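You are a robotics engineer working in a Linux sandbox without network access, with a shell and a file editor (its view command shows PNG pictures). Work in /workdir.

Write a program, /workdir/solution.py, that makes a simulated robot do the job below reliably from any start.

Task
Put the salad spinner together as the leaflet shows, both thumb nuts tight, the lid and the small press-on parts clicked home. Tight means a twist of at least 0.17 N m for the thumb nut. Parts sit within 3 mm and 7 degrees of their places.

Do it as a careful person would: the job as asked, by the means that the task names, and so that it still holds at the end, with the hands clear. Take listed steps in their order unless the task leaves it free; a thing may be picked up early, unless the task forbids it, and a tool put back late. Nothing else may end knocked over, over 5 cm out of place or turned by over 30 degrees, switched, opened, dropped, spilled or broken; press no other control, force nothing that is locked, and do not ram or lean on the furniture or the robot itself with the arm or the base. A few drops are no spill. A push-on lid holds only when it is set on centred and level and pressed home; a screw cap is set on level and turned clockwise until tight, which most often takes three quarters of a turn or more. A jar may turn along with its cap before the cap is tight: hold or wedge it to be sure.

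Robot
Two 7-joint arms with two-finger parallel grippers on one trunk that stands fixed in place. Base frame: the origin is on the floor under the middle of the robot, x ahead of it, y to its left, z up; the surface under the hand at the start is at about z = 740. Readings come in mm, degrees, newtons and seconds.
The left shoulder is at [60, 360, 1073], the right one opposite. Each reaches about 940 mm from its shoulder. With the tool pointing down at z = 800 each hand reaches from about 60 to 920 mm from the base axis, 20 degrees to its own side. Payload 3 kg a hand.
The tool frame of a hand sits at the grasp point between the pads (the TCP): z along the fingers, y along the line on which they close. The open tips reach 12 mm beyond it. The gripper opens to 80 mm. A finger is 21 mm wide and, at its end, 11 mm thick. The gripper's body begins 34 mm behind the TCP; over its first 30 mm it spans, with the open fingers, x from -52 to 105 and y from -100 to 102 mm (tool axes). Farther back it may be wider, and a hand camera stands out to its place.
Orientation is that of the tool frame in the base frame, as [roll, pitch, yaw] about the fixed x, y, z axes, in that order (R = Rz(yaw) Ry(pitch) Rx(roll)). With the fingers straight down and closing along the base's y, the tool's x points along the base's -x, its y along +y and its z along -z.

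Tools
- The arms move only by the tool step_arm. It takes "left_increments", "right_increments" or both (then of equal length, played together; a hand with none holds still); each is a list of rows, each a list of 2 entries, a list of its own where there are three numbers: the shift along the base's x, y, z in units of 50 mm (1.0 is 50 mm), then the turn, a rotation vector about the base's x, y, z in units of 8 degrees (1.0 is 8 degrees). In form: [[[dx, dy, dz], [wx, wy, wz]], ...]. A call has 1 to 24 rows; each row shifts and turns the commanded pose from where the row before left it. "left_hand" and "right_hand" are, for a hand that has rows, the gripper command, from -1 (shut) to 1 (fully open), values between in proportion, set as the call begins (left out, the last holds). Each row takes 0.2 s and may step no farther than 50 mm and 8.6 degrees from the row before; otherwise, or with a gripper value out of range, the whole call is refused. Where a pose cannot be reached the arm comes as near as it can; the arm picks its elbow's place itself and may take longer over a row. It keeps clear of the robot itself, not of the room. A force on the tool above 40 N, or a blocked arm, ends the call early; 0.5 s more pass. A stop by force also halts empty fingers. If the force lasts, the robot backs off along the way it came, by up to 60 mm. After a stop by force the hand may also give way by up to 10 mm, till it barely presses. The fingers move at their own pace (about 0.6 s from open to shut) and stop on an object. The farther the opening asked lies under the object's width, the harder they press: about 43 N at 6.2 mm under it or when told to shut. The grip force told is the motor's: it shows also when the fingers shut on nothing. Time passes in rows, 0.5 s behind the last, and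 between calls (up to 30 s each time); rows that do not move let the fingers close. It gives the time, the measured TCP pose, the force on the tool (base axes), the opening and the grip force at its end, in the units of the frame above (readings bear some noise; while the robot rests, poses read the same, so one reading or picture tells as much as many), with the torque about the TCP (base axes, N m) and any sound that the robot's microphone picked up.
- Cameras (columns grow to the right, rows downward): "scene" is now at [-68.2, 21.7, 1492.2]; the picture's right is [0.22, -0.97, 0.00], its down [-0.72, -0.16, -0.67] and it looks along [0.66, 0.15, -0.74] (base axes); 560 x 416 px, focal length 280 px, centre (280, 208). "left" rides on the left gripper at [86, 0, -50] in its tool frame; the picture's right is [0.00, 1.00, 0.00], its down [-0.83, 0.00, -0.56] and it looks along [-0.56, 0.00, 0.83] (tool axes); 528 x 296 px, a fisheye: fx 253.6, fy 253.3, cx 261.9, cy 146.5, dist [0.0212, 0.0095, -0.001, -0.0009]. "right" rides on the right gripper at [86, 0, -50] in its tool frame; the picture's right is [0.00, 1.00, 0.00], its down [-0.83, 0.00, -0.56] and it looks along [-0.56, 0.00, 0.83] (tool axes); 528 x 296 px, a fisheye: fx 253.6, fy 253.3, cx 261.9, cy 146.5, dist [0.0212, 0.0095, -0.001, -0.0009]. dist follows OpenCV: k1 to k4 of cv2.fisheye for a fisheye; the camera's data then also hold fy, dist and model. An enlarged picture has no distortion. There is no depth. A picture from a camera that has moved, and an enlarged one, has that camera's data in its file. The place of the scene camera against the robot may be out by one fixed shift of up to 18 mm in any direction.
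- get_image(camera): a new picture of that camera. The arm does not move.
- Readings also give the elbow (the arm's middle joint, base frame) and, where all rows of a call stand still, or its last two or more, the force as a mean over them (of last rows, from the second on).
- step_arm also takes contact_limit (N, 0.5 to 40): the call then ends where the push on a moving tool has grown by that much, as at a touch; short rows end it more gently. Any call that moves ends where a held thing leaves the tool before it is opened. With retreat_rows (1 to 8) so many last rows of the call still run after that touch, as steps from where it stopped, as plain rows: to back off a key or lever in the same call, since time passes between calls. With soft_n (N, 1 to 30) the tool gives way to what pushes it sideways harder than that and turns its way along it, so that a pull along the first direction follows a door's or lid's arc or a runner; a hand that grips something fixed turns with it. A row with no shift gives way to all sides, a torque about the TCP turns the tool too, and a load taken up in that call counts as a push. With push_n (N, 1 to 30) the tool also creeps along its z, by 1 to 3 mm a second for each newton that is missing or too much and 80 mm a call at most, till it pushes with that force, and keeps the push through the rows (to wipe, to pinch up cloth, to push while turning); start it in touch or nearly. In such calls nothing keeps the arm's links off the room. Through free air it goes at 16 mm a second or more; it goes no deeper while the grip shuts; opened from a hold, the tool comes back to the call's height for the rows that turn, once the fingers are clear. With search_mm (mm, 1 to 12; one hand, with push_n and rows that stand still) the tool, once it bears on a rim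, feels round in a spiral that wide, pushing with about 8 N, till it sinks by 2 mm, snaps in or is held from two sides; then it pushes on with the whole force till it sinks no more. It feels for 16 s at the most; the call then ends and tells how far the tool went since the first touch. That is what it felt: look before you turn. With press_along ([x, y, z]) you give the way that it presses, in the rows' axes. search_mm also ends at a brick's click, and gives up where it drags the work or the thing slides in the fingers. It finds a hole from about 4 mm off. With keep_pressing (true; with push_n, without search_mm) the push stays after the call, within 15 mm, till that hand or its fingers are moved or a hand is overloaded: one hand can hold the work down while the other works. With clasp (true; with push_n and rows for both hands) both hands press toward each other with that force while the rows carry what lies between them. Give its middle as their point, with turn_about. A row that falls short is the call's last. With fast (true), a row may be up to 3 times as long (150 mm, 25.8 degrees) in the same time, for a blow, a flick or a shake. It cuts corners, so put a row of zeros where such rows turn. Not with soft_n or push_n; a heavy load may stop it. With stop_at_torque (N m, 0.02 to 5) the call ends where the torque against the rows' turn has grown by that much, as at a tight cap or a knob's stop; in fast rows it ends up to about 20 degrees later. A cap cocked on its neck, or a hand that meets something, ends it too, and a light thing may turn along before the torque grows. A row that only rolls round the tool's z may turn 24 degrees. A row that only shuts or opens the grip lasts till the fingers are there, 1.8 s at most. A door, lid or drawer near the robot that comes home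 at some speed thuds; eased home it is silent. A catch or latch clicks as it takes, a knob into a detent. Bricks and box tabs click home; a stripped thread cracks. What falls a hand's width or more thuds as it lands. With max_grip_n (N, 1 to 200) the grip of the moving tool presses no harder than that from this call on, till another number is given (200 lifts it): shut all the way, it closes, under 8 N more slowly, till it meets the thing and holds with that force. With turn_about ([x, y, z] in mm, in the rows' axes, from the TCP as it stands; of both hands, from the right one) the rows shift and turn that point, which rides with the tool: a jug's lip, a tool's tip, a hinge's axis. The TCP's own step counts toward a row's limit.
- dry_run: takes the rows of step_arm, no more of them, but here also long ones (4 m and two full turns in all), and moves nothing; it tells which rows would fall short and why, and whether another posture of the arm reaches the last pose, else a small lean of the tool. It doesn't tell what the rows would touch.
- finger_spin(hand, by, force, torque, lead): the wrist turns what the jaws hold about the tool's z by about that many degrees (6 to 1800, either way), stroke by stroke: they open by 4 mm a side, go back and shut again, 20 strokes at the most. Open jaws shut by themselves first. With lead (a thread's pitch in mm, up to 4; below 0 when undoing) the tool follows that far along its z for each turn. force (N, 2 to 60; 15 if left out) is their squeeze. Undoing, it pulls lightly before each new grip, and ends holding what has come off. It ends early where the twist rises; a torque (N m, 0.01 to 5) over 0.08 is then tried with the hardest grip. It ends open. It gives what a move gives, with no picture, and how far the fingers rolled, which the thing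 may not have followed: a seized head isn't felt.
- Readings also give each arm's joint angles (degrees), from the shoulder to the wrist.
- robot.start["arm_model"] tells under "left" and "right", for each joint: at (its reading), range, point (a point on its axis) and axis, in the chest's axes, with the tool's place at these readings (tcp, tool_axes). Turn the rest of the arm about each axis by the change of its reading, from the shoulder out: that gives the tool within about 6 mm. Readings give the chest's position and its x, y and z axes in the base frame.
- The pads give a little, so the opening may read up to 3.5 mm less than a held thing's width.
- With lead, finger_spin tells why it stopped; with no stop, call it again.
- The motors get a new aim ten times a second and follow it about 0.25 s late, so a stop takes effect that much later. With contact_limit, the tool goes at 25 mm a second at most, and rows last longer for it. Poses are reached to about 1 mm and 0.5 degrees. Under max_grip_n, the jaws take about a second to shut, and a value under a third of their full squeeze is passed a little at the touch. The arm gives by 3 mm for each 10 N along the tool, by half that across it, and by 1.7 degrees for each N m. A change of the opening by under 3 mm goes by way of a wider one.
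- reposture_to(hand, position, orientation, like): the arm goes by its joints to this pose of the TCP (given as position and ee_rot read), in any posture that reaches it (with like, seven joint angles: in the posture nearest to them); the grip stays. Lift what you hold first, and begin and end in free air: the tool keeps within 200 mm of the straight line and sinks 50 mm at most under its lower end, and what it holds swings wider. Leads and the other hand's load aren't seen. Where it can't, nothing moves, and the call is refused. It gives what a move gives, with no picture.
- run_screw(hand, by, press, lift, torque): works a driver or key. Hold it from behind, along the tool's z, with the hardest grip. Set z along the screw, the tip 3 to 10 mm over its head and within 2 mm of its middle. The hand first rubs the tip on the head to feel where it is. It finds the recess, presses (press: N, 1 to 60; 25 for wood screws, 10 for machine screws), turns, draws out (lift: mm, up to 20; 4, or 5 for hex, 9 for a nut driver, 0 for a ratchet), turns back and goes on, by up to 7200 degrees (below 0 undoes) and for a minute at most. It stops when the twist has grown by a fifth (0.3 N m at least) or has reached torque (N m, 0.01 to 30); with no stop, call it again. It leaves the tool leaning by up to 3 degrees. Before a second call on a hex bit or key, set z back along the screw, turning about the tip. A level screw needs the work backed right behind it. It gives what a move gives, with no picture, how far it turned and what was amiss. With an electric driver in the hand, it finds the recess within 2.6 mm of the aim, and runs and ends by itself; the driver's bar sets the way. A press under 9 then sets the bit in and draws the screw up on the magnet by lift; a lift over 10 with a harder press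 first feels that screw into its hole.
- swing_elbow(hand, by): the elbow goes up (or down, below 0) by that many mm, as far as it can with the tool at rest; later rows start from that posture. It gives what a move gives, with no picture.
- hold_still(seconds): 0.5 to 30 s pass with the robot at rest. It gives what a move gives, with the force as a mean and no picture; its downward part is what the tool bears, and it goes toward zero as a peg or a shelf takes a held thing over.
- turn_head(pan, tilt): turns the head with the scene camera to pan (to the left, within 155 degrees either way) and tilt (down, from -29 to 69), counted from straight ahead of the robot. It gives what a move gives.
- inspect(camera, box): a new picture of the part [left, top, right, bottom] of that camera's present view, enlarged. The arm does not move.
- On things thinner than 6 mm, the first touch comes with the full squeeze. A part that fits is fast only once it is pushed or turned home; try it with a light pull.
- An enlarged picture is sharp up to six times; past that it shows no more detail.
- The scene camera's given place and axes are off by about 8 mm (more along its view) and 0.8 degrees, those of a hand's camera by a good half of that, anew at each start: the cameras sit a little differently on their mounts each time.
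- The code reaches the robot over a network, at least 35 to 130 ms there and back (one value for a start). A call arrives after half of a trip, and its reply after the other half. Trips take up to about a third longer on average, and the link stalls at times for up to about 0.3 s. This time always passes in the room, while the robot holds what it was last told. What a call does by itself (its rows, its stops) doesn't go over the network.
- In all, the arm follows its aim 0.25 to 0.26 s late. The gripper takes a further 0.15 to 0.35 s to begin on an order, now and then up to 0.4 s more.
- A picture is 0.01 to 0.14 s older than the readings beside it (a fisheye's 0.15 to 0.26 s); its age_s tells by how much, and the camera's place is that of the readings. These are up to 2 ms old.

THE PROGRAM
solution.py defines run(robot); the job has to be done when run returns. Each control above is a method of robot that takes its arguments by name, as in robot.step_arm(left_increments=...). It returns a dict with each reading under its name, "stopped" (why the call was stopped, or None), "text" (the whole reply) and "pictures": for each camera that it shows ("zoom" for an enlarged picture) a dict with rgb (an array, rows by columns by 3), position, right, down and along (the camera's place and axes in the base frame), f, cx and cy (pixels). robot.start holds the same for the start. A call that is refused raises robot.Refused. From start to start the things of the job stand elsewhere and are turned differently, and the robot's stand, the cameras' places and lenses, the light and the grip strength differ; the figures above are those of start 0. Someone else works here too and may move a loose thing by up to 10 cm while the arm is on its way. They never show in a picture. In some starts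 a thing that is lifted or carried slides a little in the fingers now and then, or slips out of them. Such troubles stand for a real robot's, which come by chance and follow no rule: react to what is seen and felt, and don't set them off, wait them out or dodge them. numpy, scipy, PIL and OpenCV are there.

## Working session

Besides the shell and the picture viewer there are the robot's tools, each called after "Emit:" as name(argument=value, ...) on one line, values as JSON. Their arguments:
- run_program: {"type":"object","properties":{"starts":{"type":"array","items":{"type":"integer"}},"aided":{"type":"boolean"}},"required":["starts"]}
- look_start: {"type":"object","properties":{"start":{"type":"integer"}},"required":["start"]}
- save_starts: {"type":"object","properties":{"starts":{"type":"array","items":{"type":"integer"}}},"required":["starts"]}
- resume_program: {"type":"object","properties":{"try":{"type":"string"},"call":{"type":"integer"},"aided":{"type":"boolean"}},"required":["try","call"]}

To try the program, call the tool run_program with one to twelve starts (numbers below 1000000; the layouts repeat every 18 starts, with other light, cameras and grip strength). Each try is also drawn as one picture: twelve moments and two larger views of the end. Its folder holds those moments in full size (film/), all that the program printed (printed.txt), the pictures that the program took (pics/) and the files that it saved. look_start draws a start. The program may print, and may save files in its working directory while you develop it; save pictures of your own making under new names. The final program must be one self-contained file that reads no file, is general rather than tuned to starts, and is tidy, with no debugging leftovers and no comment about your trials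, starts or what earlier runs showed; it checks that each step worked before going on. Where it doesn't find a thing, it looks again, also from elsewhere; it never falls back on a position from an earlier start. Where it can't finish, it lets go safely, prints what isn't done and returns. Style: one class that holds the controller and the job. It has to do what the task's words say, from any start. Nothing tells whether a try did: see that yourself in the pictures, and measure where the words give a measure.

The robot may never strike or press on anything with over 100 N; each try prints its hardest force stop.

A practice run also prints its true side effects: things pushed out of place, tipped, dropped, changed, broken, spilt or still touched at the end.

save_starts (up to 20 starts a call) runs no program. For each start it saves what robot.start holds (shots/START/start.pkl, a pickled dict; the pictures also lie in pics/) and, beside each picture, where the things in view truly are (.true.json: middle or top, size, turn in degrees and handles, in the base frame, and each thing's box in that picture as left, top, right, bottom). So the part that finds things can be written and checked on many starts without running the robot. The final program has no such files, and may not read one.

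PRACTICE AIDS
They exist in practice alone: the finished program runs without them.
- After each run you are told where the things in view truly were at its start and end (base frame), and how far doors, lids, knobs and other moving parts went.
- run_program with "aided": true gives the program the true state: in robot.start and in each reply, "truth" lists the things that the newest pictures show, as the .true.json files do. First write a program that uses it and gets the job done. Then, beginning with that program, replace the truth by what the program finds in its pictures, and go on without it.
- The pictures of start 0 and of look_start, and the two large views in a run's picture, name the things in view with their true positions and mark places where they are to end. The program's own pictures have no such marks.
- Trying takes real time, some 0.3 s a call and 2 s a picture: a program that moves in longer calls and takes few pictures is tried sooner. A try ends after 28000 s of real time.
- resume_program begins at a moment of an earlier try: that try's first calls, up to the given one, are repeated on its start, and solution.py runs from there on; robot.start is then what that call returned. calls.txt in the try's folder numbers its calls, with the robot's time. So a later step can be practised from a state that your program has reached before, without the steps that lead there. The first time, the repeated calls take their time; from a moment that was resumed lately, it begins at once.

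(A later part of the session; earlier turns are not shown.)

```bash
cd /workdir && cat src/d_job.py | tail -c +29001 | head -c 29000
```

```text
 promise=gain / 10 - cost, shove=shift, tool=T) for T in starts
                            if reachable('left', T) and self.room('left', T, 80) > 4][:1]
        return sorted(options, key=lambda option: -option.promise)[:12]

    def plan(self, name):
        """How to take a part; where the spinner leaves too little room for that, how to push it aside first."""
        best, things = self.way(name), self.things
        best.shove = None
        for way in self.shoves(name) if best.cost > 9 and not self.on_spinner(things[name]) else ():
            self.things = {other: pose(way.shove * (other in self.fitted)) @ P for other, P in things.items()}
            way.cost, self.things = way.cost + self.way(name).cost, things
            if way.cost < best.cost:
                return way
        if best.cost == np.inf:
            raise RuntimeError(f'there is no room to take the {name}')
        return best

    # ------------------------------------------------------------ handling

    def sink(self, hand, goal, limit, stride=2.5):
        """Go down to a pose till the push grows by the limit; gives the height that is left."""
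        self.go(hand, goal, stride=stride, contact_limit=limit)
        return self.tool(hand)[2, 3] - goal[2, 3]

    def grasp(self, name, way):
        hand, options = way.hand, grasps(name, self.things[name], [way.pitch], [way.offset])
        G = min((option.tool for option in options), key=lambda T: norm(between(T, way.tool)[3:]))
        self.settle(hand, raised(G, self.tool(hand)[2, 3] - G[2, 3]), 1.5)
        if self.sink(hand, raised(G, 5), 4, 5) > 4:
            raise RuntimeError(f'the fingers met something on their way to the {name}')
        self.settle(hand, raised(G, 5), 0.8)
        self.sink(hand, G, 4)
        self.close_on(hand, name, way.width)
        origin = self.things.pop(name)
        taken = inv(self.tool(hand)) @ origin
        self.held[hand] = Record(name=name, width=self.opening(hand), origin=origin, taken=taken, pose=taken)

    def close_on(self, hand, name, width):
        self.squeeze(hand, 0)
        if not width - 6 < self.opening(hand) < width + 3:
            self.squeeze(hand, width + 14)
            raise RuntimeError(f'the {name} was not gripped')

    def let_go(self, hand, wider=8):
        held = self.held.pop(hand)
        self.things[held.name] = self.tool(hand) @ held.pose
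        self.squeeze(hand, held.width + wider)

    def put_down(self, hand, T, rest):
        name = self.held[hand].name
        self.travel(hand, raised(T, 25), rest=0)
        if self.sink(hand, raised(T, 6), 4, 5) > 4 or self.sink(hand, raised(T, -4), 3) > 9:
            raise RuntimeError(f'the place for the {name} is not free')
        self.let_go(hand, 14)
        self.things[name] = rest

    def set_aside(self, hand):
        """Put a held part back where it was taken, or else on another free spot."""
        held, others, tried = self.held[hand], self.obstacles(), []
        self.take_turn(hand)
        for spot in self.spots(hand, held.name, held.origin):
            for T, P in put_downs(hand, held.name, held.pose, spot, tool_angles(self.tool(hand))[1]):
                if hand in self.held and all(norm(spot - other) > 60 for other in tried) \
                        and self.may_release(hand, T, held.width, held.name, P, others):
                    tried.append(spot)
                    with suppress(RuntimeError):
                        self.put_down(hand, T, P)
        if hand in self.held:
            self.travel(hand, raised(held.origin @ inv(held.pose), 110))
            self.sink(hand, held.origin @ inv(held.pose), 4, 5)
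            self.let_go(hand)

    def shove(self, way):
        """Push the spinner aside with the open fingers."""
        ahead = way.shove / norm(way.shove)
        self.take_turn('left')
        self.travel('left', way.tool, 80)
        self.go('left', pose(way.shove + 10 * ahead) @ way.tool, stride=4, contact_limit=12)
        self.go('left', pose(-15 * ahead) @ self.tool('left'))
        self.note('bowl', pose(way.shove) @ self.things['bowl'])
        self.find([self.frame], self.from_above('left', [self.things['bowl'][:2, 3]], level=TABLE + 60))

    def fetch(self, name):
        """Get a part into the left hand, by way of another place where that is needed."""
        for _ in range(8):
            way = self.plan(name)
            if way.shove is not None:
                self.shove(way)
                continue
            self.take_turn(way.hand)
            top = carry(self.things[name], KINDS[name].mesh.points)[:, 2].max()
            self.missed.append(way.tool)
            self.travel(way.hand, raised(way.tool, max(40, top + 36 - way.tool[2, 3])), way.width + 10)
            if self.examine(way.hand, name):
                self.grasp(name, way)
            self.missed.pop()
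            if way.hand in self.held:
                self.empty.clear()
                if way.rest is None:
                    return
                self.put_down(way.hand, way.release, way.rest)
        raise RuntimeError(f'the {name} could not be brought within reach')

    def way_home(self, name, near=None):
        way = self.seating(name, self.held['left'].pose, near)
        if way.cost == np.inf:
            raise RuntimeError(f'there is no room to fit the {name}')
        return way

    def aim(self, name):
        """Hold a part just over its home, look at both and line them up; gives the way to put it home."""
        seat, held = SEATS[name], self.held['left']
        way = self.way_home(name)
        self.travel('left', raised(way.tool, {'basket': 110, 'small gear': 36, 'crank': 54}.get(name, seat.entry + 12)))
        view = self.picture('left', middle_of(name, self.tool('left') @ held.pose), 400)
        self.measure_hold('left', view)
        if name not in ('basket', 'lid'):
            self.follow(view)
        if seat.host not in ('bowl', 'lid', 'cover'):
            self.measure_seat(view, seat.host)
        way = self.way_home(name, way.tool)
        if self.sink('left', raised(way.tool, seat.entry + 3), 4, 5) > 6:
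            raise RuntimeError(f'the {name} met something on its way')
        self.settle('left', raised(way.tool, seat.entry + 2), 0.35 if name == 'bush' else 0.6)
        return way

    def work_in(self, name, T, side):
        """Lower the held part till the tool has pose T; False if it stays caught.

        Where it catches, it is lifted and tried a little aside, or rocked if it is partly on.
        """
        seat, goal = SEATS[name], T
        for attempt, limit in enumerate((5, 10, 10, 10, 10, 10)):
            left = self.sink('left', raised(goal, -3), limit, 4) - 3
            depth = seat.entry - seat.short - left
            if self.clicked(name) or left < 3:
                return True
            if attempt == 1 and name in (*TEETH, 'crank') and depth > 2:
                rocking = np.outer([2] * 4 + [-2] * 8 + [2] * 4, np.r_[0, 0, 0, UP])
                self.play('left', rocking, push_n=5, press_along=[0, 0, -1])
            elif attempt == 5 or attempt >= 3 and depth > 4:
                break
            else:
                goal = pose(polar(1.2, side + 90 * attempt)) @ T if attempt and depth <= 4 else goal
                self.go('left', raised(goal, left + 3))
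                self.settle('left', raised(goal, left + 2), 0.5)
        return left < 9 and depth > 3

    def put_in(self, name):
        """Take a part and lower it onto its seat; gives its place on its host."""
        seat = SEATS[name]
        if name in ('lid', 'small gear', 'crank'):
            self.sight_seat(seat.host)
        self.fetch(name)
        for side in (0, 225, 110):
            way, self.clicks = self.aim(name), min(self.clicks, 0)
            if seat.short > seat.entry or self.work_in(name, raised(way.tool, seat.short), side):
                return inv(self.things[seat.host]) @ way.home
        raise RuntimeError(f'the {name} does not go home')

    def check(self, name, place):
        """Rise, look at a part that was let go, and note it as fitted if it sits at that place on its host."""
        part, here, host = KINDS[name], self.tool('left'), SEATS[name].host
        home = self.things[host] @ place
        self.go('left', raised(here, 25), raised(here, max(45, home[2, 3] + part.height + 30 - here[2, 3])), stride=15, rest=2)
        view = self.picture('left', middle_of(name, home), 400)
        if self.frame == 'lid':
            with suppress(RuntimeError):
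                self.follow(view)
            home = self.things[host] @ place
        guesses = [home @ pose(yaw=turn) for turn in ((-8, -4, 0, 4, 8) if part.period else (0,))]
        f = locate(view, part.mesh, guesses, 12, [1, 1, 4, 3, 3, 4], self.blinds(name), (UP, here[:3, 1]))
        borne_out = is_capped(view, f.pose) if name == 'bush' else self.clicked(name) or name != 'lid'
        if borne_out and f.score > 0.3 and norm((f.pose - home)[:3, 3]) < 4.5 and lean_of(f.pose) < 6:
            self.things[name] = pose(home[:3, 3], yaw_of(f.pose)) if self.frame == 'lid' \
                else pose((*f.pose[:2, 3], home[2, 3]), yaw_of(f.pose))
        elif self.clicked(name):
            self.things[name] = home
        else:
            self.things[name] = f.pose if f.score > 0.3 else self.things[name]
            raise RuntimeError(f'the {name} does not sit at home')
        self.fitted.append(name)
        self.clicks -= SEATS[name].clicks

    def press(self, name, home):
        """Press on the middle of a part till it clicks."""
        at = (-8, 0, LID_TOP) if name == 'lid' else (0, 0, KINDS[name].height)
        heading = yaw_of(home) + 180 if name == 'lid' else yaw_of(self.tool('left'))
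        T = tool_pose(carry(home, at) + 12.3 * UP, heading)
        self.go('left', raised(self.tool('left'), 30), stride=15)
        self.squeeze('left', 24 if name == 'lid' else 0)
        self.go('left', raised(T, 12), stride=15)
        for limit in (6, 12, 20):
            if not self.clicked(name):
                self.sink('left', raised(T, -8), limit)

    def hover(self, name, turn):
        """Hold the open left fingers over a nut on its stud, with the wrist at that turn."""
        at = carry(self.homes(name)[0][1], 37 * UP)
        self.squeeze('left', KINDS[name].width + 11)
        if norm(self.tool('left')[:3, 3] - at) > 40:
            self.take_turn('left')
            self.travel('left', tool_pose(at, bearing(at - SHOULDERS['left']) + WRIST_MIDDLE['left'] + turn), rest=0)
        self.go('left', raised(self.tool('left'), at[2] - self.tool('left')[2, 3]))
        self.roll(wrist_turn('left', self.tool('left')) - turn, 22)

    def regrip(self, name):
        """Look at a nut on its stud and take it by its middle; gives its height over its seat."""
        part = KINDS[name]
        self.play('left', np.zeros((2, 6)))
        view = self.picture('left', self.things[name][:3, 3], 400)
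        self.follow(view)
        seat = self.homes(name)[0][1]
        f = locate(view, part.mesh, [raised(seat, by) for by in (0, 2, 4, 6)], 1.5, [0.7, 0.7, 2, 0, 0, 0])
        if f.score < 0.3:
            self.fitted.remove(name)
            del self.things[name]
            raise RuntimeError(f'the {name} is not on its stud')
        self.things[name] = f.pose
        G = tool_pose(carry(f.pose, part.grip + UP), yaw_of(self.tool('left')))
        self.go('left', raised(G, 14), G, stride=8)
        self.settle('left', G, 0.8)
        self.close_on('left', name, part.width)
        return f.pose[2, 3] - seat[2, 3]

    def tighten(self, name):
        """Twist a snug nut slowly; True once it has borne a twist well above the one that is asked for.

        Where the fingers slip first, the next grip tries a smaller twist.
        """
        for limit in TWISTS:
            self.hover(name, self.stroke(name)[0])
            self.regrip(name)
            if not self.roll(SWING, 3, push_n=5, stop_at_torque=limit) and 'torque' in self.now['stopped']:
                return True
        return False

    def screw_on(self, name):
        """Start a nut on its stud, run it down stroke by stroke, and tighten it."""
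        if name not in self.fitted:
            self.put_in(name)
            self.things[name] = self.tool('left') @ self.held.pop('left').pose
            self.fitted.append(name)
            self.roll(wrist_turn('left', self.tool('left')) - self.stroke(name)[1], 11.7, push_n=4, stop_at_torque=0.1)
        for _ in range(25):
            first, last = self.stroke(name)
            self.hover(name, first)
            height = self.regrip(name)
            if not self.roll(first - last, 11.7, push_n=4, stop_at_torque=0.1) and height < 2.5 and self.tighten(name):
                return self.squeeze('left', KINDS[name].width + 11)
        raise RuntimeError(f'the {name} does not get tight')

    def insert(self, name):
        """Put a part on its seat and, if it is one that clicks, press it home."""
        if name in self.fitted:
            return
        place = self.put_in(name)
        self.let_go('left')
        if SEATS[name].clicks and not self.clicked(name):
            self.press(name, self.things[SEATS[name].host] @ place)
        self.check(name, place)

    def press_again(self):
        """Where a catch has popped or was not heard, press the parts once more; the button presses the lid too."""
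        for name in ('button', 'stopper', 'cap', 'grip'):
            if self.clicks < 0:
                at = middle_of(name, self.things[name])
                self.travel('left', tool_pose(at + 70 * UP, bearing(at - SHOULDERS['left']) + 45), 80)
                self.follow(self.picture('left', at, 400))
                self.press(name, self.things[name])
        if self.clicks < 0:
            self.to_do.append('a click that was not heard')

    # ------------------------------------------------------------ the job

    def free_hands(self):
        for hand in SHOULDERS:
            if hand in self.held:
                self.set_aside(hand)
            elif self.opening(hand) < 30:
                self.squeeze(hand, self.opening(hand) + 10)

    def recover(self, name, attempt):
        """After a failed step, put down what is held and find the spinner and the loose parts anew."""
        if name in self.loose() and name not in self.things and self.on_spinner(self.tool('left')):
            self.look_on_top(name)
        if name in self.loose() and name in self.things and self.on_spinner(self.things[name]):
            if attempt % 2 and name != 'lid':
                return
            self.fetch(name)
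        self.free_hands()
        needed = [self.frame] + [name] * (name not in self.fitted)
        self.find(needed, self.overview(*OUTLOOKS[(attempt - 1) // 2]), [other for other in self.loose() if other != name])

    def assemble(self):
        self.survey()
        for name in list(self.to_do):
            for attempt in range(7):
                try:
                    if attempt:
                        self.recover(name, attempt)
                    (self.screw_on if name in NUTS else self.insert)(name)
                    self.to_do.remove(name)
                    break
                except RuntimeError as trouble:
                    print(f'{name}: {trouble}')
            else:
                return
        self.press_again()

    def run(self):
        try:
            self.assemble()
        except RuntimeError as trouble:
            print(trouble)
        for last_step in (self.free_hands, lambda: self.park('left'), lambda: self.park('right')):
            with suppress(RuntimeError):
                last_step()
        print('Not done: ' + ', '.join(self.to_do) if self.to_do else 'The salad spinner is put together.')


def run(robot):
    SpinnerJob(robot).run()
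```

```bash
cd /workdir && cat src/d_job.py | tail -c +58001; wc src/*.py
```

```text
  324  1958 14278 src/a_geometry.py
  308  2337 16536 src/b_parts.py
  276  2122 15057 src/c_survey.py
  808  5172 44853 src/d_job.py
 1716 11589 90724 total
```

```bash
cd /workdir && cat src/c_survey.py
```

```text
# ---------------------------------------------------------------- finding things in pictures from above

def tints(view):
    """Each pixel's brightness, redness and yellowness against those of the table."""
    r, g, b = np.log(cv2.GaussianBlur(view.rgb, (0, 0), 1).astype(np.float32) + 8).transpose(2, 0, 1)
    tint = np.dstack([(r + g + b) / 3, r - g, g - b])
    some, wood = tint[::4, ::4].reshape(-1, 3), WOOD
    for width in (0.3, 0.2, 0.15):
        weight = np.exp(-norm((some - wood) / [3 * width, width, width]) ** 2)
        wood = (weight @ some + 50 * wood) / (weight.sum() + 50)
    return (tint - wood).astype(np.float32)


def likeness(view, points, *wanted):
    """How like the nearest of the wanted tints the picture is at some points (0 to 1)."""
    if not hasattr(view, 'tint'):
        view.tint = tints(view)
    tint = sample(view.tint, project(view, points))
    spreads = [[w[3], *(0.09 + 0.1 * np.abs(w[1:3] + WOOD[1:]))] for w in wanted]
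    return np.max([np.exp(-0.5 * norm((tint - w[:3]) / s) ** 2) for w, s in zip(wanted, spreads)], 0)


def unhidden(view, points, blinds=()):
    """Which points lie in the picture and clear of the blinds' outlines."""
    covered = np.zeros(view.rgb.shape[:2], np.uint8)
    for mesh, T in [*view.blinds, *blinds]:
        outline = cv2.convexHull(np.clip(project(view, carry(T, mesh.points)), -3000, 3000).astype(np.int32))
        cv2.fillConvexPoly(covered, outline, 1)
    at = project(view, points)
    return within(view, at) & (sample(covered, at) == 0)


def mosaic(views, points, *wanted):
    """The likeness of some points to the wanted tints, as a mean over the pictures that show them."""
    seen = [unhidden(view, points) for view in views]
    return sum(s * likeness(view, points, *wanted) for s, view in zip(seen, views)) / (sum(seen) + 0.01)


def level_grid(centre, half, step, z):
    span = np.arange(-half, half + step / 2, step)
    x, y = np.meshgrid(span + centre[0], span + centre[1])
    return np.dstack([x, y, np.full_like(x, z)])


def rings_round(middle, radii, n=32):
    return np.multiply.outer(radii, circle(1, n=n)) + middle


def round_spots(view, ring):
    """The roundish outlines of that size (least and greatest radius, height), each as (clearness, middle)."""
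    least, most, height = ring
    step = 1 if most < 40 else 2
    grid = level_grid(on_level(view, view.centre, TABLE), 260, step, TABLE + height)
    tone = sample(cv2.GaussianBlur(view.tone, (0, 0), 0.5 * step), project(view, grid))
    gx, gy = (cv2.Sobel(tone, cv2.CV_32F, *d) / 8 for d in ((1, 0), (0, 1)))
    xx, xy, yy = np.sum(gx * gx, 2), np.sum(gx * gy, 2), np.sum(gy * gy, 2)
    scale, total = (unhidden(view, grid) / (xx + yy + 0.045 ** 2)).astype(np.float32), 0
    for angle in range(0, 180, 15):
        c, s = map(float, polar(1, angle)[:2])
        across = (c * c * xx + 2 * c * s * xy + s * s * yy) * scale
        across = np.pad(across * across * across, most)
        for side in (-1, 1):
            corners = [(most + round(r * s), most + round(r * c)) for r in side * np.arange(least, most + 1, step) / step]
            total = total + reduce(np.maximum, (across[i:i + len(grid), k:k + len(grid)] for i, k in corners)) / 24
    total = cv2.GaussianBlur(total, (0, 0), 1.5)
    peaks = (total == cv2.dilate(total, np.ones((21, 21)))) & (total > 0.3)
    return list(zip(total[peaks], grid[peaks]))


def by_colour(views, part, yaws, lift=0.0, region=lambda x, y: True):
    """The pose at which a large thing's outline holds most of its colour, and its surroundings least."""
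    grid, options = level_grid((650, 150), 750, 5, TABLE + lift + part.ring[2]), []
    ground = mosaic(views, grid, *{WOOD_TINT, TRAY_TINT} - {part.tint})
    votes = (mosaic(views, grid, part.tint) - ground) * region(grid[..., 0], grid[..., 1])
    half = int(part.radius / 5) + 6
    for yaw in yaws:
        inside = np.zeros((2 * half + 1,) * 2, np.uint8)
        outline = carry(pose(yaw=yaw), part.mesh.points)[:, :2] / 5 + half
        cv2.fillConvexPoly(inside, cv2.convexHull(outline.round().astype(np.int32)), 1)
        around = cv2.dilate(inside, np.ones((7, 7))) - inside
        match = cv2.filter2D(votes, -1, inside / inside.sum() - around / around.sum(), borderType=cv2.BORDER_CONSTANT)
        options.append((match.max(), yaw, grid.reshape(-1, 3)[match.argmax()]))
    _, yaw, at = max(options, key=lambda option: option[0])
    return pose((*at[:2], TABLE), yaw)


def leaflet_in(views, tray):
    """The pose of the leaflet, which stands behind the tray and faces the robot."""
    T = by_colour(views, LEAFLET, range(-21, 22, 3), 0, lambda x, y: (x > tray[0, 3] + TRAY_HALF[0]) & (y > tray[1, 3] - 250))
    fits = [fit(views, LEAFLET.mesh, T @ pose((0, y, 0)), [10, 20, 0, 0, 0, 3], reaches=(16, 10, 5, 3)) for y in (-25, 0, 25)]
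    return max(fits, key=lambda f: f.score).pose


def large_thing(views, name, tray=None, lift=0.0):
    """The best fit of the tray, the bowl, the basket, the cover or the lid, which may be lifted by the bowl."""
    part, fits = KINDS[name], []
    if name in ('bowl', 'basket'):
        spots = sorted((spot for view in views for spot in round_spots(view, part.ring)), key=lambda spot: -spot[0])
        guesses = [pose((*at[:2], TABLE)) for _, at in spots[:4]]
    else:
        guesses = [by_colour(views, part, range(0, 1 if name == 'lid' else 360, 5), lift)]
    for T in guesses:
        T[2, 3] = lift + (TABLE if tray is None else floor_at(tray, T[:3, 3]))
        turns = (0, 180) if name == 'tray' else (0,)
        if name in MARKS:
            radius, z = MARKS[name]
            marked = mosaic(views, rings_round(T[:3, 3] + z * UP, radius + np.arange(-6, 7, 3), 180), MARK_TINT).sum(0)
            marked = ndimage.uniform_filter1d(marked, 5, mode='wrap')
            peaks = [k for k in np.argsort(-marked) if marked[k] == ndimage.maximum_filter1d(marked, 15, mode='wrap')[k]]
            turns = [2 * k + turn for k in peaks[:3 if name == 'lid' else 1] for turn in (85, 90, 95)]
        shown = [unhidden(view, carry(T, part.mesh.points)[None]).mean() for view in views]
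        best = [view for view, share in zip(views, shown) if share >= 0.8 * max(shown)]
        fits += [fit(best, part.mesh, T @ pose(yaw=turn), [8, 8, 0, 0, 0, 4], reaches=(14, 9, 5, 3, 2)) for turn in turns]
    return max(fits, key=lambda f: f.score, default=Record(score=0.0))


def floor_at(tray, at):
    return TABLE + TRAY_FLOOR * np.all(np.abs(carry(inv(tray), (*at[:2], 0))[:2]) < TRAY_HALF)


def middle_of(name, T):
    return carry(T, KINDS[name].height / 2 * UP)


def resting(name, at, yaw, tilt=0.0):
    """The pose of a part that rests on the level at[2], with its middle over at."""
    T = pose(yaw=yaw, pitch=tilt)
    return pose(at - np.r_[middle_of(name, T)[:2], carry(T, KINDS[name].mesh.points)[:, 2].min() * (tilt > 0)]) @ T


def refit(view, name, at, radius, tilt=0, count=400):
    """The best fit of a part that rests at a tilt near a point, turned in any way."""
    part = KINDS[name]
    yaws = np.arange(0, 360, 15) if tilt else np.arange(0, part.period or 1, 6 if name in TEETH else 10)
    return locate(view, part.mesh, [resting(name, at, yaw, tilt) for yaw in yaws], radius, [4, 4, 0, 0, 0, 8], keep=2, count=count)


def colouring(view, part, at):
    """How well a place shows a part's colour, with table or tray on every side of it (0 to 1)."""
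    radius = part.discs[0, 2]
    own = likeness(view, rings_round(at, np.linspace(0.2, 0.9, 5) * radius), part.tint).mean()
    ground = likeness(view, rings_round(at, radius + np.array([14, 19, 24])), WOOD_TINT, TRAY_TINT).mean(0)
    worst_side = ndimage.uniform_filter1d(ground, len(ground) // 2, mode='wrap').min()
    return min(1.0, 0.1 + 2 * own) * min(1.0, 0.1 + 2.5 * ground.mean(), 0.1 + 4 * worst_side)


def judged(views, name, at, radius=9):
    """The best fit of a small part near a point, standing or lying, with its worth over the pictures."""
    part, best = KINDS[name], Record(worth=0.0)
    for tilt in (0, *part.rests):
        if best.worth < 0.8:
            f = refit(views[0], name, at, radius, tilt, 160)
            fits = [f] + [fit([view], part.mesh, f.pose, [3, 3, 0, 0, 0, 3], count=160) for view in views[1:]]
            colours = [colouring(view, part, middle_of(name, f.pose)) for view in views]
            worth = np.mean([g.score for g in fits]) * np.mean(colours) ** 0.5 * (0.9 if tilt else 1)
            best = worthiest([best, Record(name=name, pose=f.pose, worth=worth)])
    return best


def covers(name, T):
    """The discs (middle, radius) that a small part takes up."""
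    return [(carry(T, (x, y, KINDS[name].height / 2)), r) for x, y, r, _ in KINDS[name].discs]


def is_taken(at, taken):
    return any(norm(at[:2] - middle[:2]) < radius + 4 for middle, radius in taken)


def worthiest(fits):
    return max(fits, key=lambda f: f.worth)


def overlap(f, g):
    return any(is_taken(middle_of(a.name, a.pose), covers(b.name, b.pose)) for a, b in ((f, g), (g, f)))


def small_things(views, wanted, known, leaflet, empty):
    """Fits of the wanted small parts, away from the known things and from the places known to be empty.

    Each thing that is seen gets a row with its fit as every wanted part; the names go where they fit best in sum.
    """
    tray, large = known['tray'], [(LEAFLET.mesh, leaflet)]
    large += [(KINDS[name].mesh, T) for name, T in known.items() if 60 < KINDS[name].radius < 150]
    taken = [(carry(tray, (x, y, 0)), r) for x, y, r in HOLDERS] + [(at, 6) for at in empty]
    taken += [disc for name, T in known.items() if KINDS[name].radius < 60 for disc in covers(name, T)]
    spots, tried, sure, table = [], [], [], []
    for ring in {KINDS[name].ring for name in wanted}:
        fitting = [name for name in wanted if KINDS[name].ring == ring]
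        for view in views:
            spots += [(clearness * max(colouring(view, KINDS[name], at) for name in fitting), at, fitting)
                      for clearness, at in round_spots(view, ring)]
    for _, at, fitting in sorted(spots, key=lambda spot: -spot[0]):
        outline = rings_round(at, [KINDS[fitting[0]].ring[1]])
        shown = sorted((view for view in views if unhidden(view, outline, large).mean() > 0.75),
                       key=lambda view: norm(at - view.pose[:3, 3]))[:3]
        if not shown or is_taken(at, taken + tried + sure):
            continue
        colours = {name: np.mean([colouring(view, KINDS[name], at) for view in shown]) for name in fitting}
        fits = {name: judged(shown, name, np.r_[at[:2], floor_at(tray, at)])
                for name in fitting if colours[name] > max(0.15, 0.4 * max(colours.values()))}
        row = [fits.get(name, Record(worth=0.0)) for name in wanted]
        best = worthiest(row)
        if best.worth > 0.4 and not is_taken(middle_of(best.name, best.pose), taken):
            twins = [other for other in table if overlap(worthiest(other), best)]
            table = [other for other in table if not overlap(worthiest(other), best)]
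            table.append([worthiest(column) for column in zip(row, *twins)])
            sure += covers(best.name, best.pose) if best.worth > 0.55 else []
        tried.append((at, 6))
        if len(tried) >= len(wanted) + 9:
            break
    worths = np.array([[f.worth for f in row] for row in table]).reshape(-1, len(wanted))
    return [table[i][k] for i, k in zip(*linear_sum_assignment(-worths)) if worths[i, k] > 0.4]


def shows_colour(view, name, T):
    """A factor, from 0.5 to 1, for how much of a part's colour there is at its pose."""
    radii = np.linspace(0.3, 0.8, 4) * KINDS[name].discs[0, 2]
    return min(1.0, 0.5 + 2 * likeness(view, rings_round(middle_of(name, T), radii), KINDS[name].tint).mean())


def on_top(view, name, lid, covered, taken):
    """The best fit of a small part that rests on the lid or on its cover, away from the taken places."""
    part, cover, best = KINDS[name], discs_of('cover', lid), Record(worth=0.0)

    def level(at):
        return lid[2, 3] + LID_TOP + COVER_TOP * (covered and clearance(at[None] * [1, 1, 0], cover) < 0)

    for spot in carry(lid, [at for at in level_grid((0, 0), 80, 40, 0).reshape(-1, 3) if norm(at) < 100]):
        for z in {level(at) for at in circle(25, n=8) + spot}:
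            for f in (refit(view, name, np.r_[spot[:2], z], 28, tilt, 160) for tilt in (0, *part.rests)):
                at = middle_of(name, f.pose)
                f.worth = f.score * shows_colour(view, name, f.pose) * min(1.0, f.seen / 80)
                if level(at) == z and norm((at - lid[:3, 3])[:2]) < 100 and all(norm((at - other)[:2]) > 14 for other in taken):
                    best = worthiest([best, f])
    return best


def is_capped(view, bush):
    """Whether the bowl's pin bears the bush, whose top is evenly brighter than the floor round it."""
    top, floor = (sample(view.tone, project(view, rings_round(carry(bush, 15 * UP), radii))).mean(2)
                  for radii in (np.arange(1, 7), (22, 26)))
    return np.percentile(top, 15) > np.median(floor) + 0.05


def near_home(view, name, home):
    """The best fit of a part that has come down on its seat, where it may be caught too high or askew."""
    part = KINDS[name]
    if name == 'bush':
        f = locate(view, part.mesh, [home], 2, [1, 1, 1, 0, 0, 0])
        return Record(pose=f.pose, worth=f.score * is_capped(view, f.pose))
    if part.radius > 60:
        guesses = [raised(home, by) @ pose(yaw=turn) for by in (0, 12, 24) for turn in range(-24, 25, 8)]
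        f = locate(view, part.mesh, guesses, 45, [5, 5, 8, 6, 6, 6], keep=6)
        return Record(pose=f.pose, worth=f.score)
    lies = ((0, 0), (4, 8), (8, 16), (14, 10)) if name == 'crank' else [(by, 0) for by in range(0, SEATS[name].entry, 4)]
    guesses = [raised(home, by) @ pose(yaw=turn, pitch=tilt) for by, tilt in lies for turn in range(0, part.period or 1, 8)]
    f = locate(view, part.mesh, guesses, 3, [1, 1, 3, 3, 3, 4], keep=5)
    return Record(pose=f.pose, worth=f.score * shows_colour(view, name, f.pose))


def calibrated(views, name, T):
    """The fit of a part and of the camera's place on the hand, from pictures taken round the part."""
    mesh = KINDS[name].mesh
    fits = [locate(view, mesh, [T], 20, [6, 6, 12, 0, 0, 3], keep=2) for view in views]
    slopes, misses = [np.c_[np.zeros((3, 3)), 0.05 * np.eye(3)]], [np.zeros(3)]
    for view, f in zip(views, fits):
        slopes.append(f.score * np.c_[np.eye(3), -view.pose[:3, :3]] * [1, 1, 0, 1, 1, 1])
        misses.append(f.score * between(T, f.pose)[:3])
    start = np.linalg.lstsq(np.vstack(slopes), np.concatenate(misses), rcond=None)[0]
    moved = [Record(**{**vars(view), 'pose': view.pose @ pose(start[3:])}) for view in views]
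    T = stepped(T, np.r_[start[:3], 0, 0, np.median([between(T, f.pose)[5] for f in fits])])
    f = fit(moved, mesh, T, [8, 8, 0, 0, 0, 3], (), (20, 14, 9, 5, 3, 2, 2), 500, [5, 5, 6, 0.5, 0.5, 0.5])
    f.mount = pose(start[3:]) @ f.mount
    return f
```

```bash
cd /workdir && cat src/b_parts.py; cat dev/t38.py; cat dev/ed.py
```

```text
# ---------------------------------------------------------------- the kit (mm; each part's origin is under its axis)

AXLE, IDLER_PIN, DRAIN, STUDS = (58.0, 0.0), (18.1, 20.7), (-35.0, -66.0), ((-52.0, 0.0), (24.0, -46.0))
LID_TOP, COVER_TOP, CRANK_ARM = 17.5, 16.5, 36.0
TABLE, TRAY_HALF, TRAY_FLOOR, HOLDERS = 740.0, np.array([130, 170]), 4.0, ((30, -60, 9.5), (90, -60, 11.5))
HANDLE = pose((-30, 60, LID_TOP), 24)
COVER_DISCS = [(*AXLE, 38), (*IDLER_PIN, 24), (*STUDS[0], 14), (*STUDS[1], 14)]


def rounded(radius, foot, top, fillet):
    return [(radius, foot), (radius, top - fillet), (radius - 0.3 * fillet, top - 0.3 * fillet), (radius - fillet, top)]


def plug(stem, stem_top, head, top):
    return shape([lathe([(stem - 1.55, 0), (stem, 2.1), (stem, stem_top), (head, stem_top), (head, top - 1.7),
                         (head - 1.7, top)])])


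def gear(count, root, tip, extras=(), marks=()):
    return shape([[teeth(count, root, tip, 2.8, z) for z in (0, 9)], lathe([(root + 0.1, 0), (root + 0.1, 10)], n=48),
                  *extras], marks)


def square_shaft(side, foot, shoulder, tip, top):
    return [slab(s, s, z) for s, z in ((side, foot), (side, shoulder), (tip, top))]


def bowl_shape(floor=True):
    key = [slab(width, 7.7, z) + [0, -97.7, 0] for width, z in ((15.5, 74), (15.5, 94), (8, 100))]
    pivot = [lathe([(10, 7.8), (10, 8.3)]), lathe(rounded(4, 8.3, 18, 1.5))]
    return shape([key, *pivot * floor], [circle(94, 99.5, n=96), *[circle(59.6, 1.5, n=64)] * floor])


def basket_shape():
    column = [(12, 45), (12, 79.5), (9.5, 82.3), (6.2, 82.3), (6.2, 93), (4.7, 94), (4.7, 101.3), (2.6, 104.3)]
    return shape([lathe(column)], [circle(80.8, 72.2, n=96), circle(84, 72.2, n=96)])


def lid_shape():
    z = LID_TOP
    solids = [lathe([(100.1, 0), (100.1, z)], n=96), lathe(rounded(4, z, z + 58, 1.5), AXLE, 20),
              lathe(rounded(3, z, z + 11, 1.2), IDLER_PIN, 16),
              [carry(HANDLE, hull([(x, y, r) for x in (-21.5, 21.5) for y in (-3, 3)], h))
               for r, h in ((4, 0), (4, 18), (2, 20))]]
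    solids += [lathe([(6, z), (6, z + 14), *rounded(3, z + 14, z + 27, 1)], at, 16) for at in STUDS]
    arrow = np.array([(0, -99, z + 0.2), (11, -82.1, z + 0.2), (-11, -82.1, z + 0.2)])
    return shape(solids, [circle(6.6, z), circle(7.7, z, DRAIN), arrow])


def cover_shape():
    z = COVER_TOP
    return shape([[hull(COVER_DISCS, 0), hull(COVER_DISCS, z)], lathe([(10, z), (10, z + 11), (7.1, z + 11), (7.1, z + 1)])],
                 [circle(11.7, z, AXLE)] + [circle(3.6, z, at) for at in STUDS])


def crank_shape():
    end = (CRANK_ARM, 0)
    return shape([lathe([(14, 0), (14, 15.8)]), [slab(22, 14, z) + [20, 0, 0] for z in (0, 7.8)],
                  lathe([(9, 0), (9, 9)], end), lathe(rounded(4, 9, 26.5, 1.3), end, 20)], [slab(15.7, 15.7, 15.8)])


def tray_outline(z):
    corners = [(a * (TRAY_HALF[0] - 18), b * (TRAY_HALF[1] - 18), 18) for a in (-1, 1) for b in (-1, 1)]
    return hull(corners, z)


def tray_shape():
    return shape([lathe([(r, TRAY_FLOOR), (r, 18), (r - 3.8, 18), (r - 3.8, 6)], (x, y)) for x, y, r in HOLDERS],
                 [tray_outline(10.5)])


def tray_discs():
    a, b = TRAY_HALF - 3.5
    rim = [(side * a, y, 3.5, 11) for side in (-1, 1) for y in np.linspace(14 - b, b - 14, 52)]
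    rim += [(x, side * b, 3.5, 11) for side in (-1, 1) for x in np.linspace(14 - a, a - 14, 39)]
    rim += [(i * (a - 14.5 + x), k * (b - 14.5 + y), 3.5, 11) for i in (-1, 1) for k in (-1, 1)
            for x, y, _ in circle(14.5, n=16)[1:4]]
    return rim + [(*holder, 18) for holder in HOLDERS]


def kind(mesh, period, discs, tint=None, ring=(7, 16, 15), rests=(), grip=(0, 0, 0), width=0, headings=range(0, 360, 15)):
    """What the program knows of a kind of part.

    period: the turn after which it looks the same (0: round); discs: (x, y, radius, top) that cover it;
    tint: its brightness and hue against the table's, and how far the brightness varies;
    ring: the least and greatest radius and the height of a round outline on it;
    rests: the tilts at which it can lie; grip, width, headings: where and how the tool holds it.
    """
    return Record(mesh=mesh, period=period, discs=np.array(discs, float), tint=tint, ring=ring, rests=rests,
                  grip=np.array(grip, float), width=width, headings=headings, height=mesh.points[:, 2].max(),
                  radius=norm(mesh.points[:, :2]).max())


WOOD = np.array([4.55, 0.32, 0.42])
WOOD_TINT, TRAY_TINT, MARK_TINT = (0, 0, 0, 0.6), (0.3, -0.45, -0.53, 0.45), (0.15, 0.34, 0.35, 0.45)
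MARKS = {'bowl': (98, 92), 'lid': (88, LID_TOP)}
KINDS = {
    'tray': kind(tray_shape(), 360, tray_discs(), TRAY_TINT, (0, 0, TRAY_FLOOR)),
    'bowl': kind(bowl_shape(), 360, [(0, 0, 64 + 0.3 * z, z) for z in range(10, 101, 10)] + [(0, -95, 9, 100)],
                 ring=(91, 97, 100)),
    'basket': kind(basket_shape(), 0, [(0, 0, 84, 73), (0, 0, 12, 105)], (0.0, -0.67, 0.4, 0.5), (79, 87, 72),
                   grip=(0, 0, 78), width=24),
    'lid': kind(lid_shape(), 360, [(0, 0, 100, LID_TOP), (*AXLE, 4, 76), (*IDLER_PIN, 3, 29)]
                + [(*at, 6, 45) for at in STUDS] + [(*carry(HANDLE, (x, 0, 0))[:2], 8, 38) for x in range(-18, 19, 9)],
                (0.72, -0.27, -0.38, 0.3), (96, 104, LID_TOP), grip=carry(HANDLE, (0, 0, 14.5)), width=14, headings=(24, 204)),
    'cover': kind(cover_shape(), 360, [(*d, COVER_TOP) for d in COVER_DISCS] + [(0, 0, 10, 28)]
                  + [(x, y, r, COVER_TOP) for x, y, r in ((-26, -1, 21), (-4, -4, 30), (25, -15, 36))],
                  (-0.08, -0.72, 0.48, 0.35), (0, 0, COVER_TOP), grip=(0, 0, COVER_TOP + 14), width=20),
    'large gear': kind(gear(24, 27, 32.3, [lathe([(11, 10), (11, 32.2)]), square_shaft(14.8, 32.2, 46, 11, 48.4)]),
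                       90, [(0, 0, 32.5, 10), (0, 0, 11, 48.5)], (-0.09, 0.34, 0.3, 0.3), (25, 34, 10),
                       grip=(0, 0, 32), width=22),
    'crank': kind(crank_shape(), 360, [(0, 0, 14, 16), (16, 0, 7, 8), (24, 0, 7, 8), (CRANK_ARM, 0, 9, 9), (CRANK_ARM, 0, 4, 27)],
                  (0.65, -0.29, -0.38, 0.35), grip=(0, 0, 15.5), width=28),
    'idler gear': kind(gear(12, 11.85, 17.2, marks=[circle(3.25, 10)]), 30, [(0, 0, 17.3, 10)], (-0.05, -0.64, -0.93, 0.35),
                       grip=(0, 0, 15), width=34, headings=range(0, 360, 30)),
    'small gear': kind(gear(10, 9.3, 14.75, marks=[slab(9, 9, 10)]), 180, [(0, 0, 14.8, 10)], (0.2, -0.11, 0.7, 0.35),
                       grip=(0, 0, 15), width=29, headings=range(18, 360, 36)),
    'bush': kind(shape([lathe(rounded(8, 0, 15.6, 2))], [circle(4.4)]), 0, [(0, 0, 8, 16)], (0.65, -0.27, -0.28, 0.3),
                 rests=(90,), grip=(0, 0, 16), width=16),
    'nut 1': kind(shape([lathe([(10.8, 0), (10.8, 13), (10.1, 14)])], [circle(3.3), circle(3.3, 14)]), 0, [(0, 0, 11, 14)],
                (-0.54, -0.23, -0.34, 0.3), rests=(90,), grip=(0, 0, 15.5), width=22),
    'stopper': kind(plug(7.1, 9.8, 12, 22), 0, [(0, 0, 12, 22)], (0.0, -0.32, -0.4, 0.25),
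                    rests=(60,), grip=(0, 0, 24), width=24),
    'button': kind(plug(5.5, 13.4, 10, 22.4), 0, [(0, 0, 10, 23)], (-0.11, 0.8, -0.27, 0.35),
                   rests=(74,), grip=(0, 0, 26), width=20),
    'grip': kind(shape([lathe(rounded(11, 0, 30, 3))], [circle(4.2)]), 0, [(0, 0, 11, 30)], (0.18, 0.1, -0.98, 0.35),
                 rests=(90,), grip=(0, 0, 22), width=22),
    'cap': kind(shape([lathe(rounded(10.2, 0, 12.8, 0.8))], [circle(4.2)]), 0, [(0, 0, 10, 13)], (0.35, -0.26, -0.34, 0.5),
                rests=(90,), grip=(0, 0, 15.5), width=20),
}
KINDS['nut 2'] = KINDS['nut 1']
DETAILS = {'bowl': (bowl_shape(floor=False), range(-12, 13, 3)),
           'basket': (shape([square_shaft(7.8, 95.9, 101.3, 4.4, 104.3)]), range(-45, 45, 6)),
           'large gear': (shape([square_shaft(14.8, 32.2, 46, 11, 48.4)]), range(-45, 45, 6))}
LEAFLET = kind(shape([[slab(193, 420, 0), slab(2, 420, 265)]]), 180, [], (0.35, -0.23, -0.3, 0.45), (0, 0, 0))


def seat(host, at, entry, short=0.0, clicks=False):
    """Where a part belongs on its host, how far above that they first meet, and how far short of it lowering ends."""
    return Record(host=host, at=np.array(at, float), entry=entry, short=short, clicks=clicks)


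SEATS = {
    'bush': seat('bowl', (0, 0, 8.3), 35, short=37),
    'basket': seat('bowl', (0, 0, 9.6), 16),
    'lid': seat('bowl', (0, 0, 87.4), 28, short=2, clicks=True),
    'small gear': seat('basket', (0, 0, 87.4 + LID_TOP - 9.6), 9),
    'idler gear': seat('lid', (*IDLER_PIN, LID_TOP), 11, short=7),
    'large gear': seat('lid', (*AXLE, LID_TOP), 58),
    'cover': seat('lid', (0, 0, LID_TOP), 58),
    'nut 1': seat('lid', (*STUDS[0], LID_TOP + COVER_TOP), 11, short=6.5),
    'nut 2': seat('lid', (*STUDS[1], LID_TOP + COVER_TOP), 11, short=6.5),
    'button': seat('cover', (0, 0, COVER_TOP - 1.9), 13, clicks=True),
    'stopper': seat('lid', (*DRAIN, LID_TOP - 9), 9, clicks=True),
    'crank': seat('large gear', (0, 0, 32.2), 26),
    'cap': seat('lid', (*AXLE, LID_TOP + 49.5), 10, clicks=True),
    'grip': seat('crank', (CRANK_ARM, 0, 8), 18, clicks=True),
}
NUTS = ('nut 1', 'nut 2')
LOOK_ALIKES = ('bush', 'cap', 'stopper', *NUTS)
STROKE, SWING, TWISTS = 270, 44, (0.3, 0.25, 0.23, 0.21, 0.21)
TEETH = {'small gear': 10, 'idler gear': 12, 'large gear': 24}


def discs_of(name, T):
    """The upright discs (x, y, radius, top) that cover a part at a pose."""
    part = KINDS[name]
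    if lean_of(T) > 20:
        points = carry(T, part.mesh.points)
        return np.array([[*points.mean(0)[:2], norm((points - points.mean(0))[:, :2]).max(), points[:, 2].max()]])
    return np.c_[carry(T, part.discs[:, :3] * [1, 1, 0])[:, :2], part.discs[:, 2], T[2, 3] + part.discs[:, 3]]


def meshing_yaw(driver, A, name, at):
    """A yaw at which the teeth of a gear at a point fall between those of the driver at pose A."""
    toward = bearing(at - A[:3, 3])
    return toward + 180 + ((toward - yaw_of(A)) * TEETH[driver] - 180) / TEETH[name]


# ---------------------------------------------------------------- the robot's hands (tool frame)

SHOULDERS = {'left': np.array([60, 360, 1073.0]), 'right': np.array([60, -360, 1073.0])}
WRIST_MIDDLE = {'left': 135, 'right': 225}
LOOKOUTS = {'right': [(510, -90), (760, -90), (760, -330), (510, -330)],
            'left': [(510, 150), (760, 150), (760, 390), (510, 390), (510, 620), (760, 620)]}
OUTLOOKS = ((10, 0), (25, 0), (50, -70), (90, 70))
WRIST_GAP = 24
OFFSETS = ((0, 0), (0, 2), (0, 4), (0, 6.5), (4, 0), (-4, 0))
PITCHES = (-48, -40, -32, -24, -16, -8, 0, 8, 16, 24, 30)
FINGER = shape([[slab(width, outer - inner, z) + [0, (inner + outer) / 2, 0] for width, inner, outer, z in
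                 ((22, 12, 28, -37), (22, 6, 15, -10), (22, -0.3, 15, -9.9), (22, -0.3, 13, 12.3))]])


def tool_pose(at, heading, pitch=0.0):
    """Fingers down, the camera toward heading; a pitch above 0 lowers the camera's side."""
    return pose(at, heading, pitch, 180)


def tool_angles(T):
    """The heading, the pitch and the roll of a tool pose."""
    return np.degrees([np.arctan2(T[1, 0], T[0, 0]), -np.arcsin(T[2, 0]), np.arctan2(-T[2, 1], -T[2, 2])])


def fingers(T, opening):
    return [(FINGER, T @ pose(yaw=side) @ pose((0, opening / 2, 0))) for side in (0, 180)]


def wrist_turn(hand, T):
    """How far the wrist is from the middle of its range at this pose."""
    return wrap(yaw_of(T) - bearing(T[:3, 3] - SHOULDERS[hand]) - WRIST_MIDDLE[hand])


def stretch(hand, T):
    """The distance from the shoulder to the wrist at this pose."""
    back = SHOULDERS[hand] - (T[:3, 3] - 207 * T[:3, 2])
    along = back @ T[:3, 2]
    return np.hypot(along, norm(back - along * T[:3, 2]) - 88)


def reachable(hand, T, turn=148):
    return abs(wrist_turn(hand, T)) < turn and all(240 < stretch(hand, raised(T, by)) < 704 for by in (0, 990 - T[2, 3]))


def sheet(x0, x1, half, z, step):
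    x, y = np.meshgrid(np.linspace(x0, x1, int((x1 - x0) / step) + 2), np.linspace(-half, half, int(2 * half / step) + 2))
    return np.c_[x.ravel(), y.ravel(), np.full(x.size, z)]


HAND = np.vstack([sheet(-29, 29, 102, -34, 6), sheet(-34, 34, 102, -41, 8), sheet(-40, 40, 80, -47, 10),
                  sheet(-53, -24, 22, -42, 7), sheet(-47, 47, 60, -55, 12), sheet(-54, 47, 70, -70, 14),
                  sheet(-45, 45, 102, -70, 14), sheet(-54, 47, 102, -100, 14), sheet(32, 80, 22, -82, 12),
                  carry(pose((94, 0, -62), pitch=-34), np.vstack([sheet(-14, 14, 15, z, 8) for z in (-14, 0, 14)])),
                  sheet(-20, 20, 95, -130, 16), *(circle(47, z, n=20) for z in (-112, -135, -160))])
SLIDE = sheet(-12, 12, 25, -22, 6) - [0, 57, 0]


@cache
def finger_points(opening):
    one = np.vstack([sheet(-11, 11, thick / 2, z, 6) + [0, (opening + thick) / 2, 0]
                     for thick, z in ((13, 12.3), (14, 2), (15, -10), (21, -23), (28, -36))])
    return np.vstack([one, one * [1, -1, 1], SLIDE])


def wrist_points(hand, T):
    """Points under the wrist and the forearm, with the elbow up; each stands for a disc of radius WRIST_GAP."""
    flange, axis = carry(T, (0, 0, -207)), T[:3, 2]
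    back = (SHOULDERS[hand] - flange) / norm(SHOULDERS[hand] - flange)
    rise = np.degrees(np.arccos(np.clip(stretch(hand, T) / 720, 0, 1)))
    forearm = carry(pose(yaw=bearing(back), pitch=-rise), (norm(back[:2]), 0, back[2]))
    hinge = np.cross(axis, forearm) / norm(np.cross(axis, forearm))
    spine = flange + 88 * np.cross(hinge, axis) + sheet(0, 160, 80, 0, 34)[:, :2] @ [forearm, hinge]
    return np.vstack([spine - 56 * UP, (spine[:, None] + circle(24, -32, n=6)).reshape(-1, 3)])


def clearance(points, discs, enough=12.0):
    """How far the points keep from the side or the top of every disc; height counts threefold."""
    least, most = points.min(0), points.max(0)
    outside = norm(discs[:, :2] - np.clip(discs[:, :2], least[:2], most[:2])) - discs[:, 2]
    discs = discs[(outside < enough) & (discs[:, 3] > least[2] - enough / 3)]
    points = points[points[:, 2] < discs[:, 3].max(initial=0) + enough / 3]
    aside = cdist(points[:, :2], discs[:, :2]) - discs[:, 2]
    return np.maximum(aside, 3 * (points[:, 2:] - discs[:, 3])).min(initial=enough)


def tip_depth(pitch):
    """How far the fingers reach under the TCP at a pitch."""
    return polar(1, abs(pitch))[:2] @ [12.3, 11]


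def grasps(name, P, pitches=PITCHES, offsets=OFFSETS):
    """The ways to hold a part where it rests, the plainest first; an offset is a shift (ahead, up) of the tool."""
    part, tilt, points = KINDS[name], lean_of(P), carry(P, KINDS[name].mesh.points)
    tips = carry(P, part.grip) - 12.3 * UP
    if tilt > 45:
        tips = np.r_[carry(P, max(17.5, part.grip[2] - 2) * UP)[:2], points[:, 2].min() + 2]
    holds = [(tips, heading, part.width) for heading in yaw_of(P) + np.array(part.headings)]
    if 45 < tilt < 135:
        along = bearing(P[:3, 2])
        holds = [(tips, along + turn, part.width) for turn in (0, 180)]
        holds += [(np.r_[middle_of(name, P)[:2], tips[2]], along + turn, np.ptp(points @ polar(1, along))) for turn in (90, 270)]
    options = [Record(cost=abs(pitch) / 12 + 0.5 * up + 0.8 * abs(ahead) + glare(heading), width=width, pitch=pitch,
                      offset=(ahead, up), tool=tool_pose(at + polar(ahead, heading, tip_depth(pitch) + up), heading, pitch))
               for pitch in pitches for ahead, up in offsets for at, heading, width in holds
               if at[2] + up + polar(7, abs(pitch))[1] < points[:, 2].max() - 3.6]
    return sorted(options, key=lambda option: option.cost)


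def put_downs(hand, name, held, spot, pitch):
    """The reachable poses of the tool and of its part for putting the part down on a spot."""
    level = tool_pose((0, 0, 0), 0, np.clip(pitch, PITCHES[0], PITCHES[-1]))
    lowest = min(carry(level @ held, KINDS[name].mesh.points)[:, 2].min(), -tip_depth(tool_angles(level)[1]) - 1)
    level = pose(-np.r_[middle_of(name, level @ held)[:2], lowest]) @ level
    for turn in sorted(range(-135, 136, 30), key=abs):
        T = pose(spot, bearing(spot - SHOULDERS[hand]) + WRIST_MIDDLE[hand] + turn) @ level
        if reachable(hand, T):
            yield T, T @ held


def crowding(room, least=-1.0):
    """A cost for having little room."""
    return np.inf if room < least else 0.8 * max(0.0, 9 - room) + 10 * max(0.0, 1.5 - room)


def glare(heading):
    """A cost for looking toward the window."""
    return max(0.0, -np.cos(np.radians(heading))) ** 2
"""the bowl's key"""
from data import *
KEY = shape([[slab(width, 7.7, z) + [0, -97.7, 0] for width, z in ((15.5, 74), (15.5, 94), (8, 100))]])
RIM = shape([lathe(rounded(4, 8.3, 9, .2))], [circle(94, 99.5, n=96)])
def key_fit(view, bowl):
    fits = [locate(view, KEY, [bowl @ pose(yaw=side + turn) for turn in range(0, 30, 2)], 1, [0.5, 0.5, 0, 0, 0, 3], keep=2, count=100) for side in range(0, 360, 30)]
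    for f in fits:
        at = carry(f.pose, [(x, -97.7, z) for x in (-4, 0, 4) for z in (88, 94, 99)])
        t = sample(view.tone, project(view, at[None]))[0]
        f.colour = float(np.median(t[:, 0] - t[:, 2])); f.like = likeness(view, at[None], MARK_TINT).mean()
    return sorted(fits, key=lambda f: -f.score)
for r in sorted(glob.glob('/workdir/runs/04[678]_start*')):
    cur = None
    for l in open(r + '/log.txt'):
        if 'INSERT' in l: cur = l.strip().split('INSERT ')[1]
        if cur == 'lid' and 'inspect picture<sight_seat' in l:
            f = r + '/p%04d.pkl' % int(l.split()[0][1:]); v = getview(f); was = pickle.load(open(f, 'rb'))['job']['things']['bowl']
            t = [t for t in v.truth if t['name'] == 'spinner bowl']
            if not t: continue
            t0 = time.time(); g = locate(v, DETAILS['bowl'][0], [was @ pose(yaw=a) for a in range(-12, 13, 3)], 3.5, [3, 3, 0, 0, 0, 4], keep=4)
            fits = key_fit(v, g.pose); e = lambda f: wrap(yaw_of(f.pose) - t[0]['yaw']); other = [f for f in fits if abs(e(f)) > 12][0]
            print(r[-2:], '%+.1f %+.1f %.2f c%.2f l%.2f|%.2f c%.2f l%.2f' % (e(g), e(fits[0]), fits[0].score, fits[0].colour, fits[0].like, other.score, other.colour, other.like), end=';  ')
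print(time.time() - t0)
def sub(p, pairs):
    p = '/workdir/src/' + p; s=open(p).read()
    for a,b in pairs:
        if isinstance(a, tuple):
            i=s.index(a[0]); k=s.index(a[1], i) if a[1] else len(s); s=s[:i]+b+s[k:]
        else:
            assert s.count(a)==1, (s.count(a), a); s=s.replace(a,b)
    open(p,'w').write(s)
```

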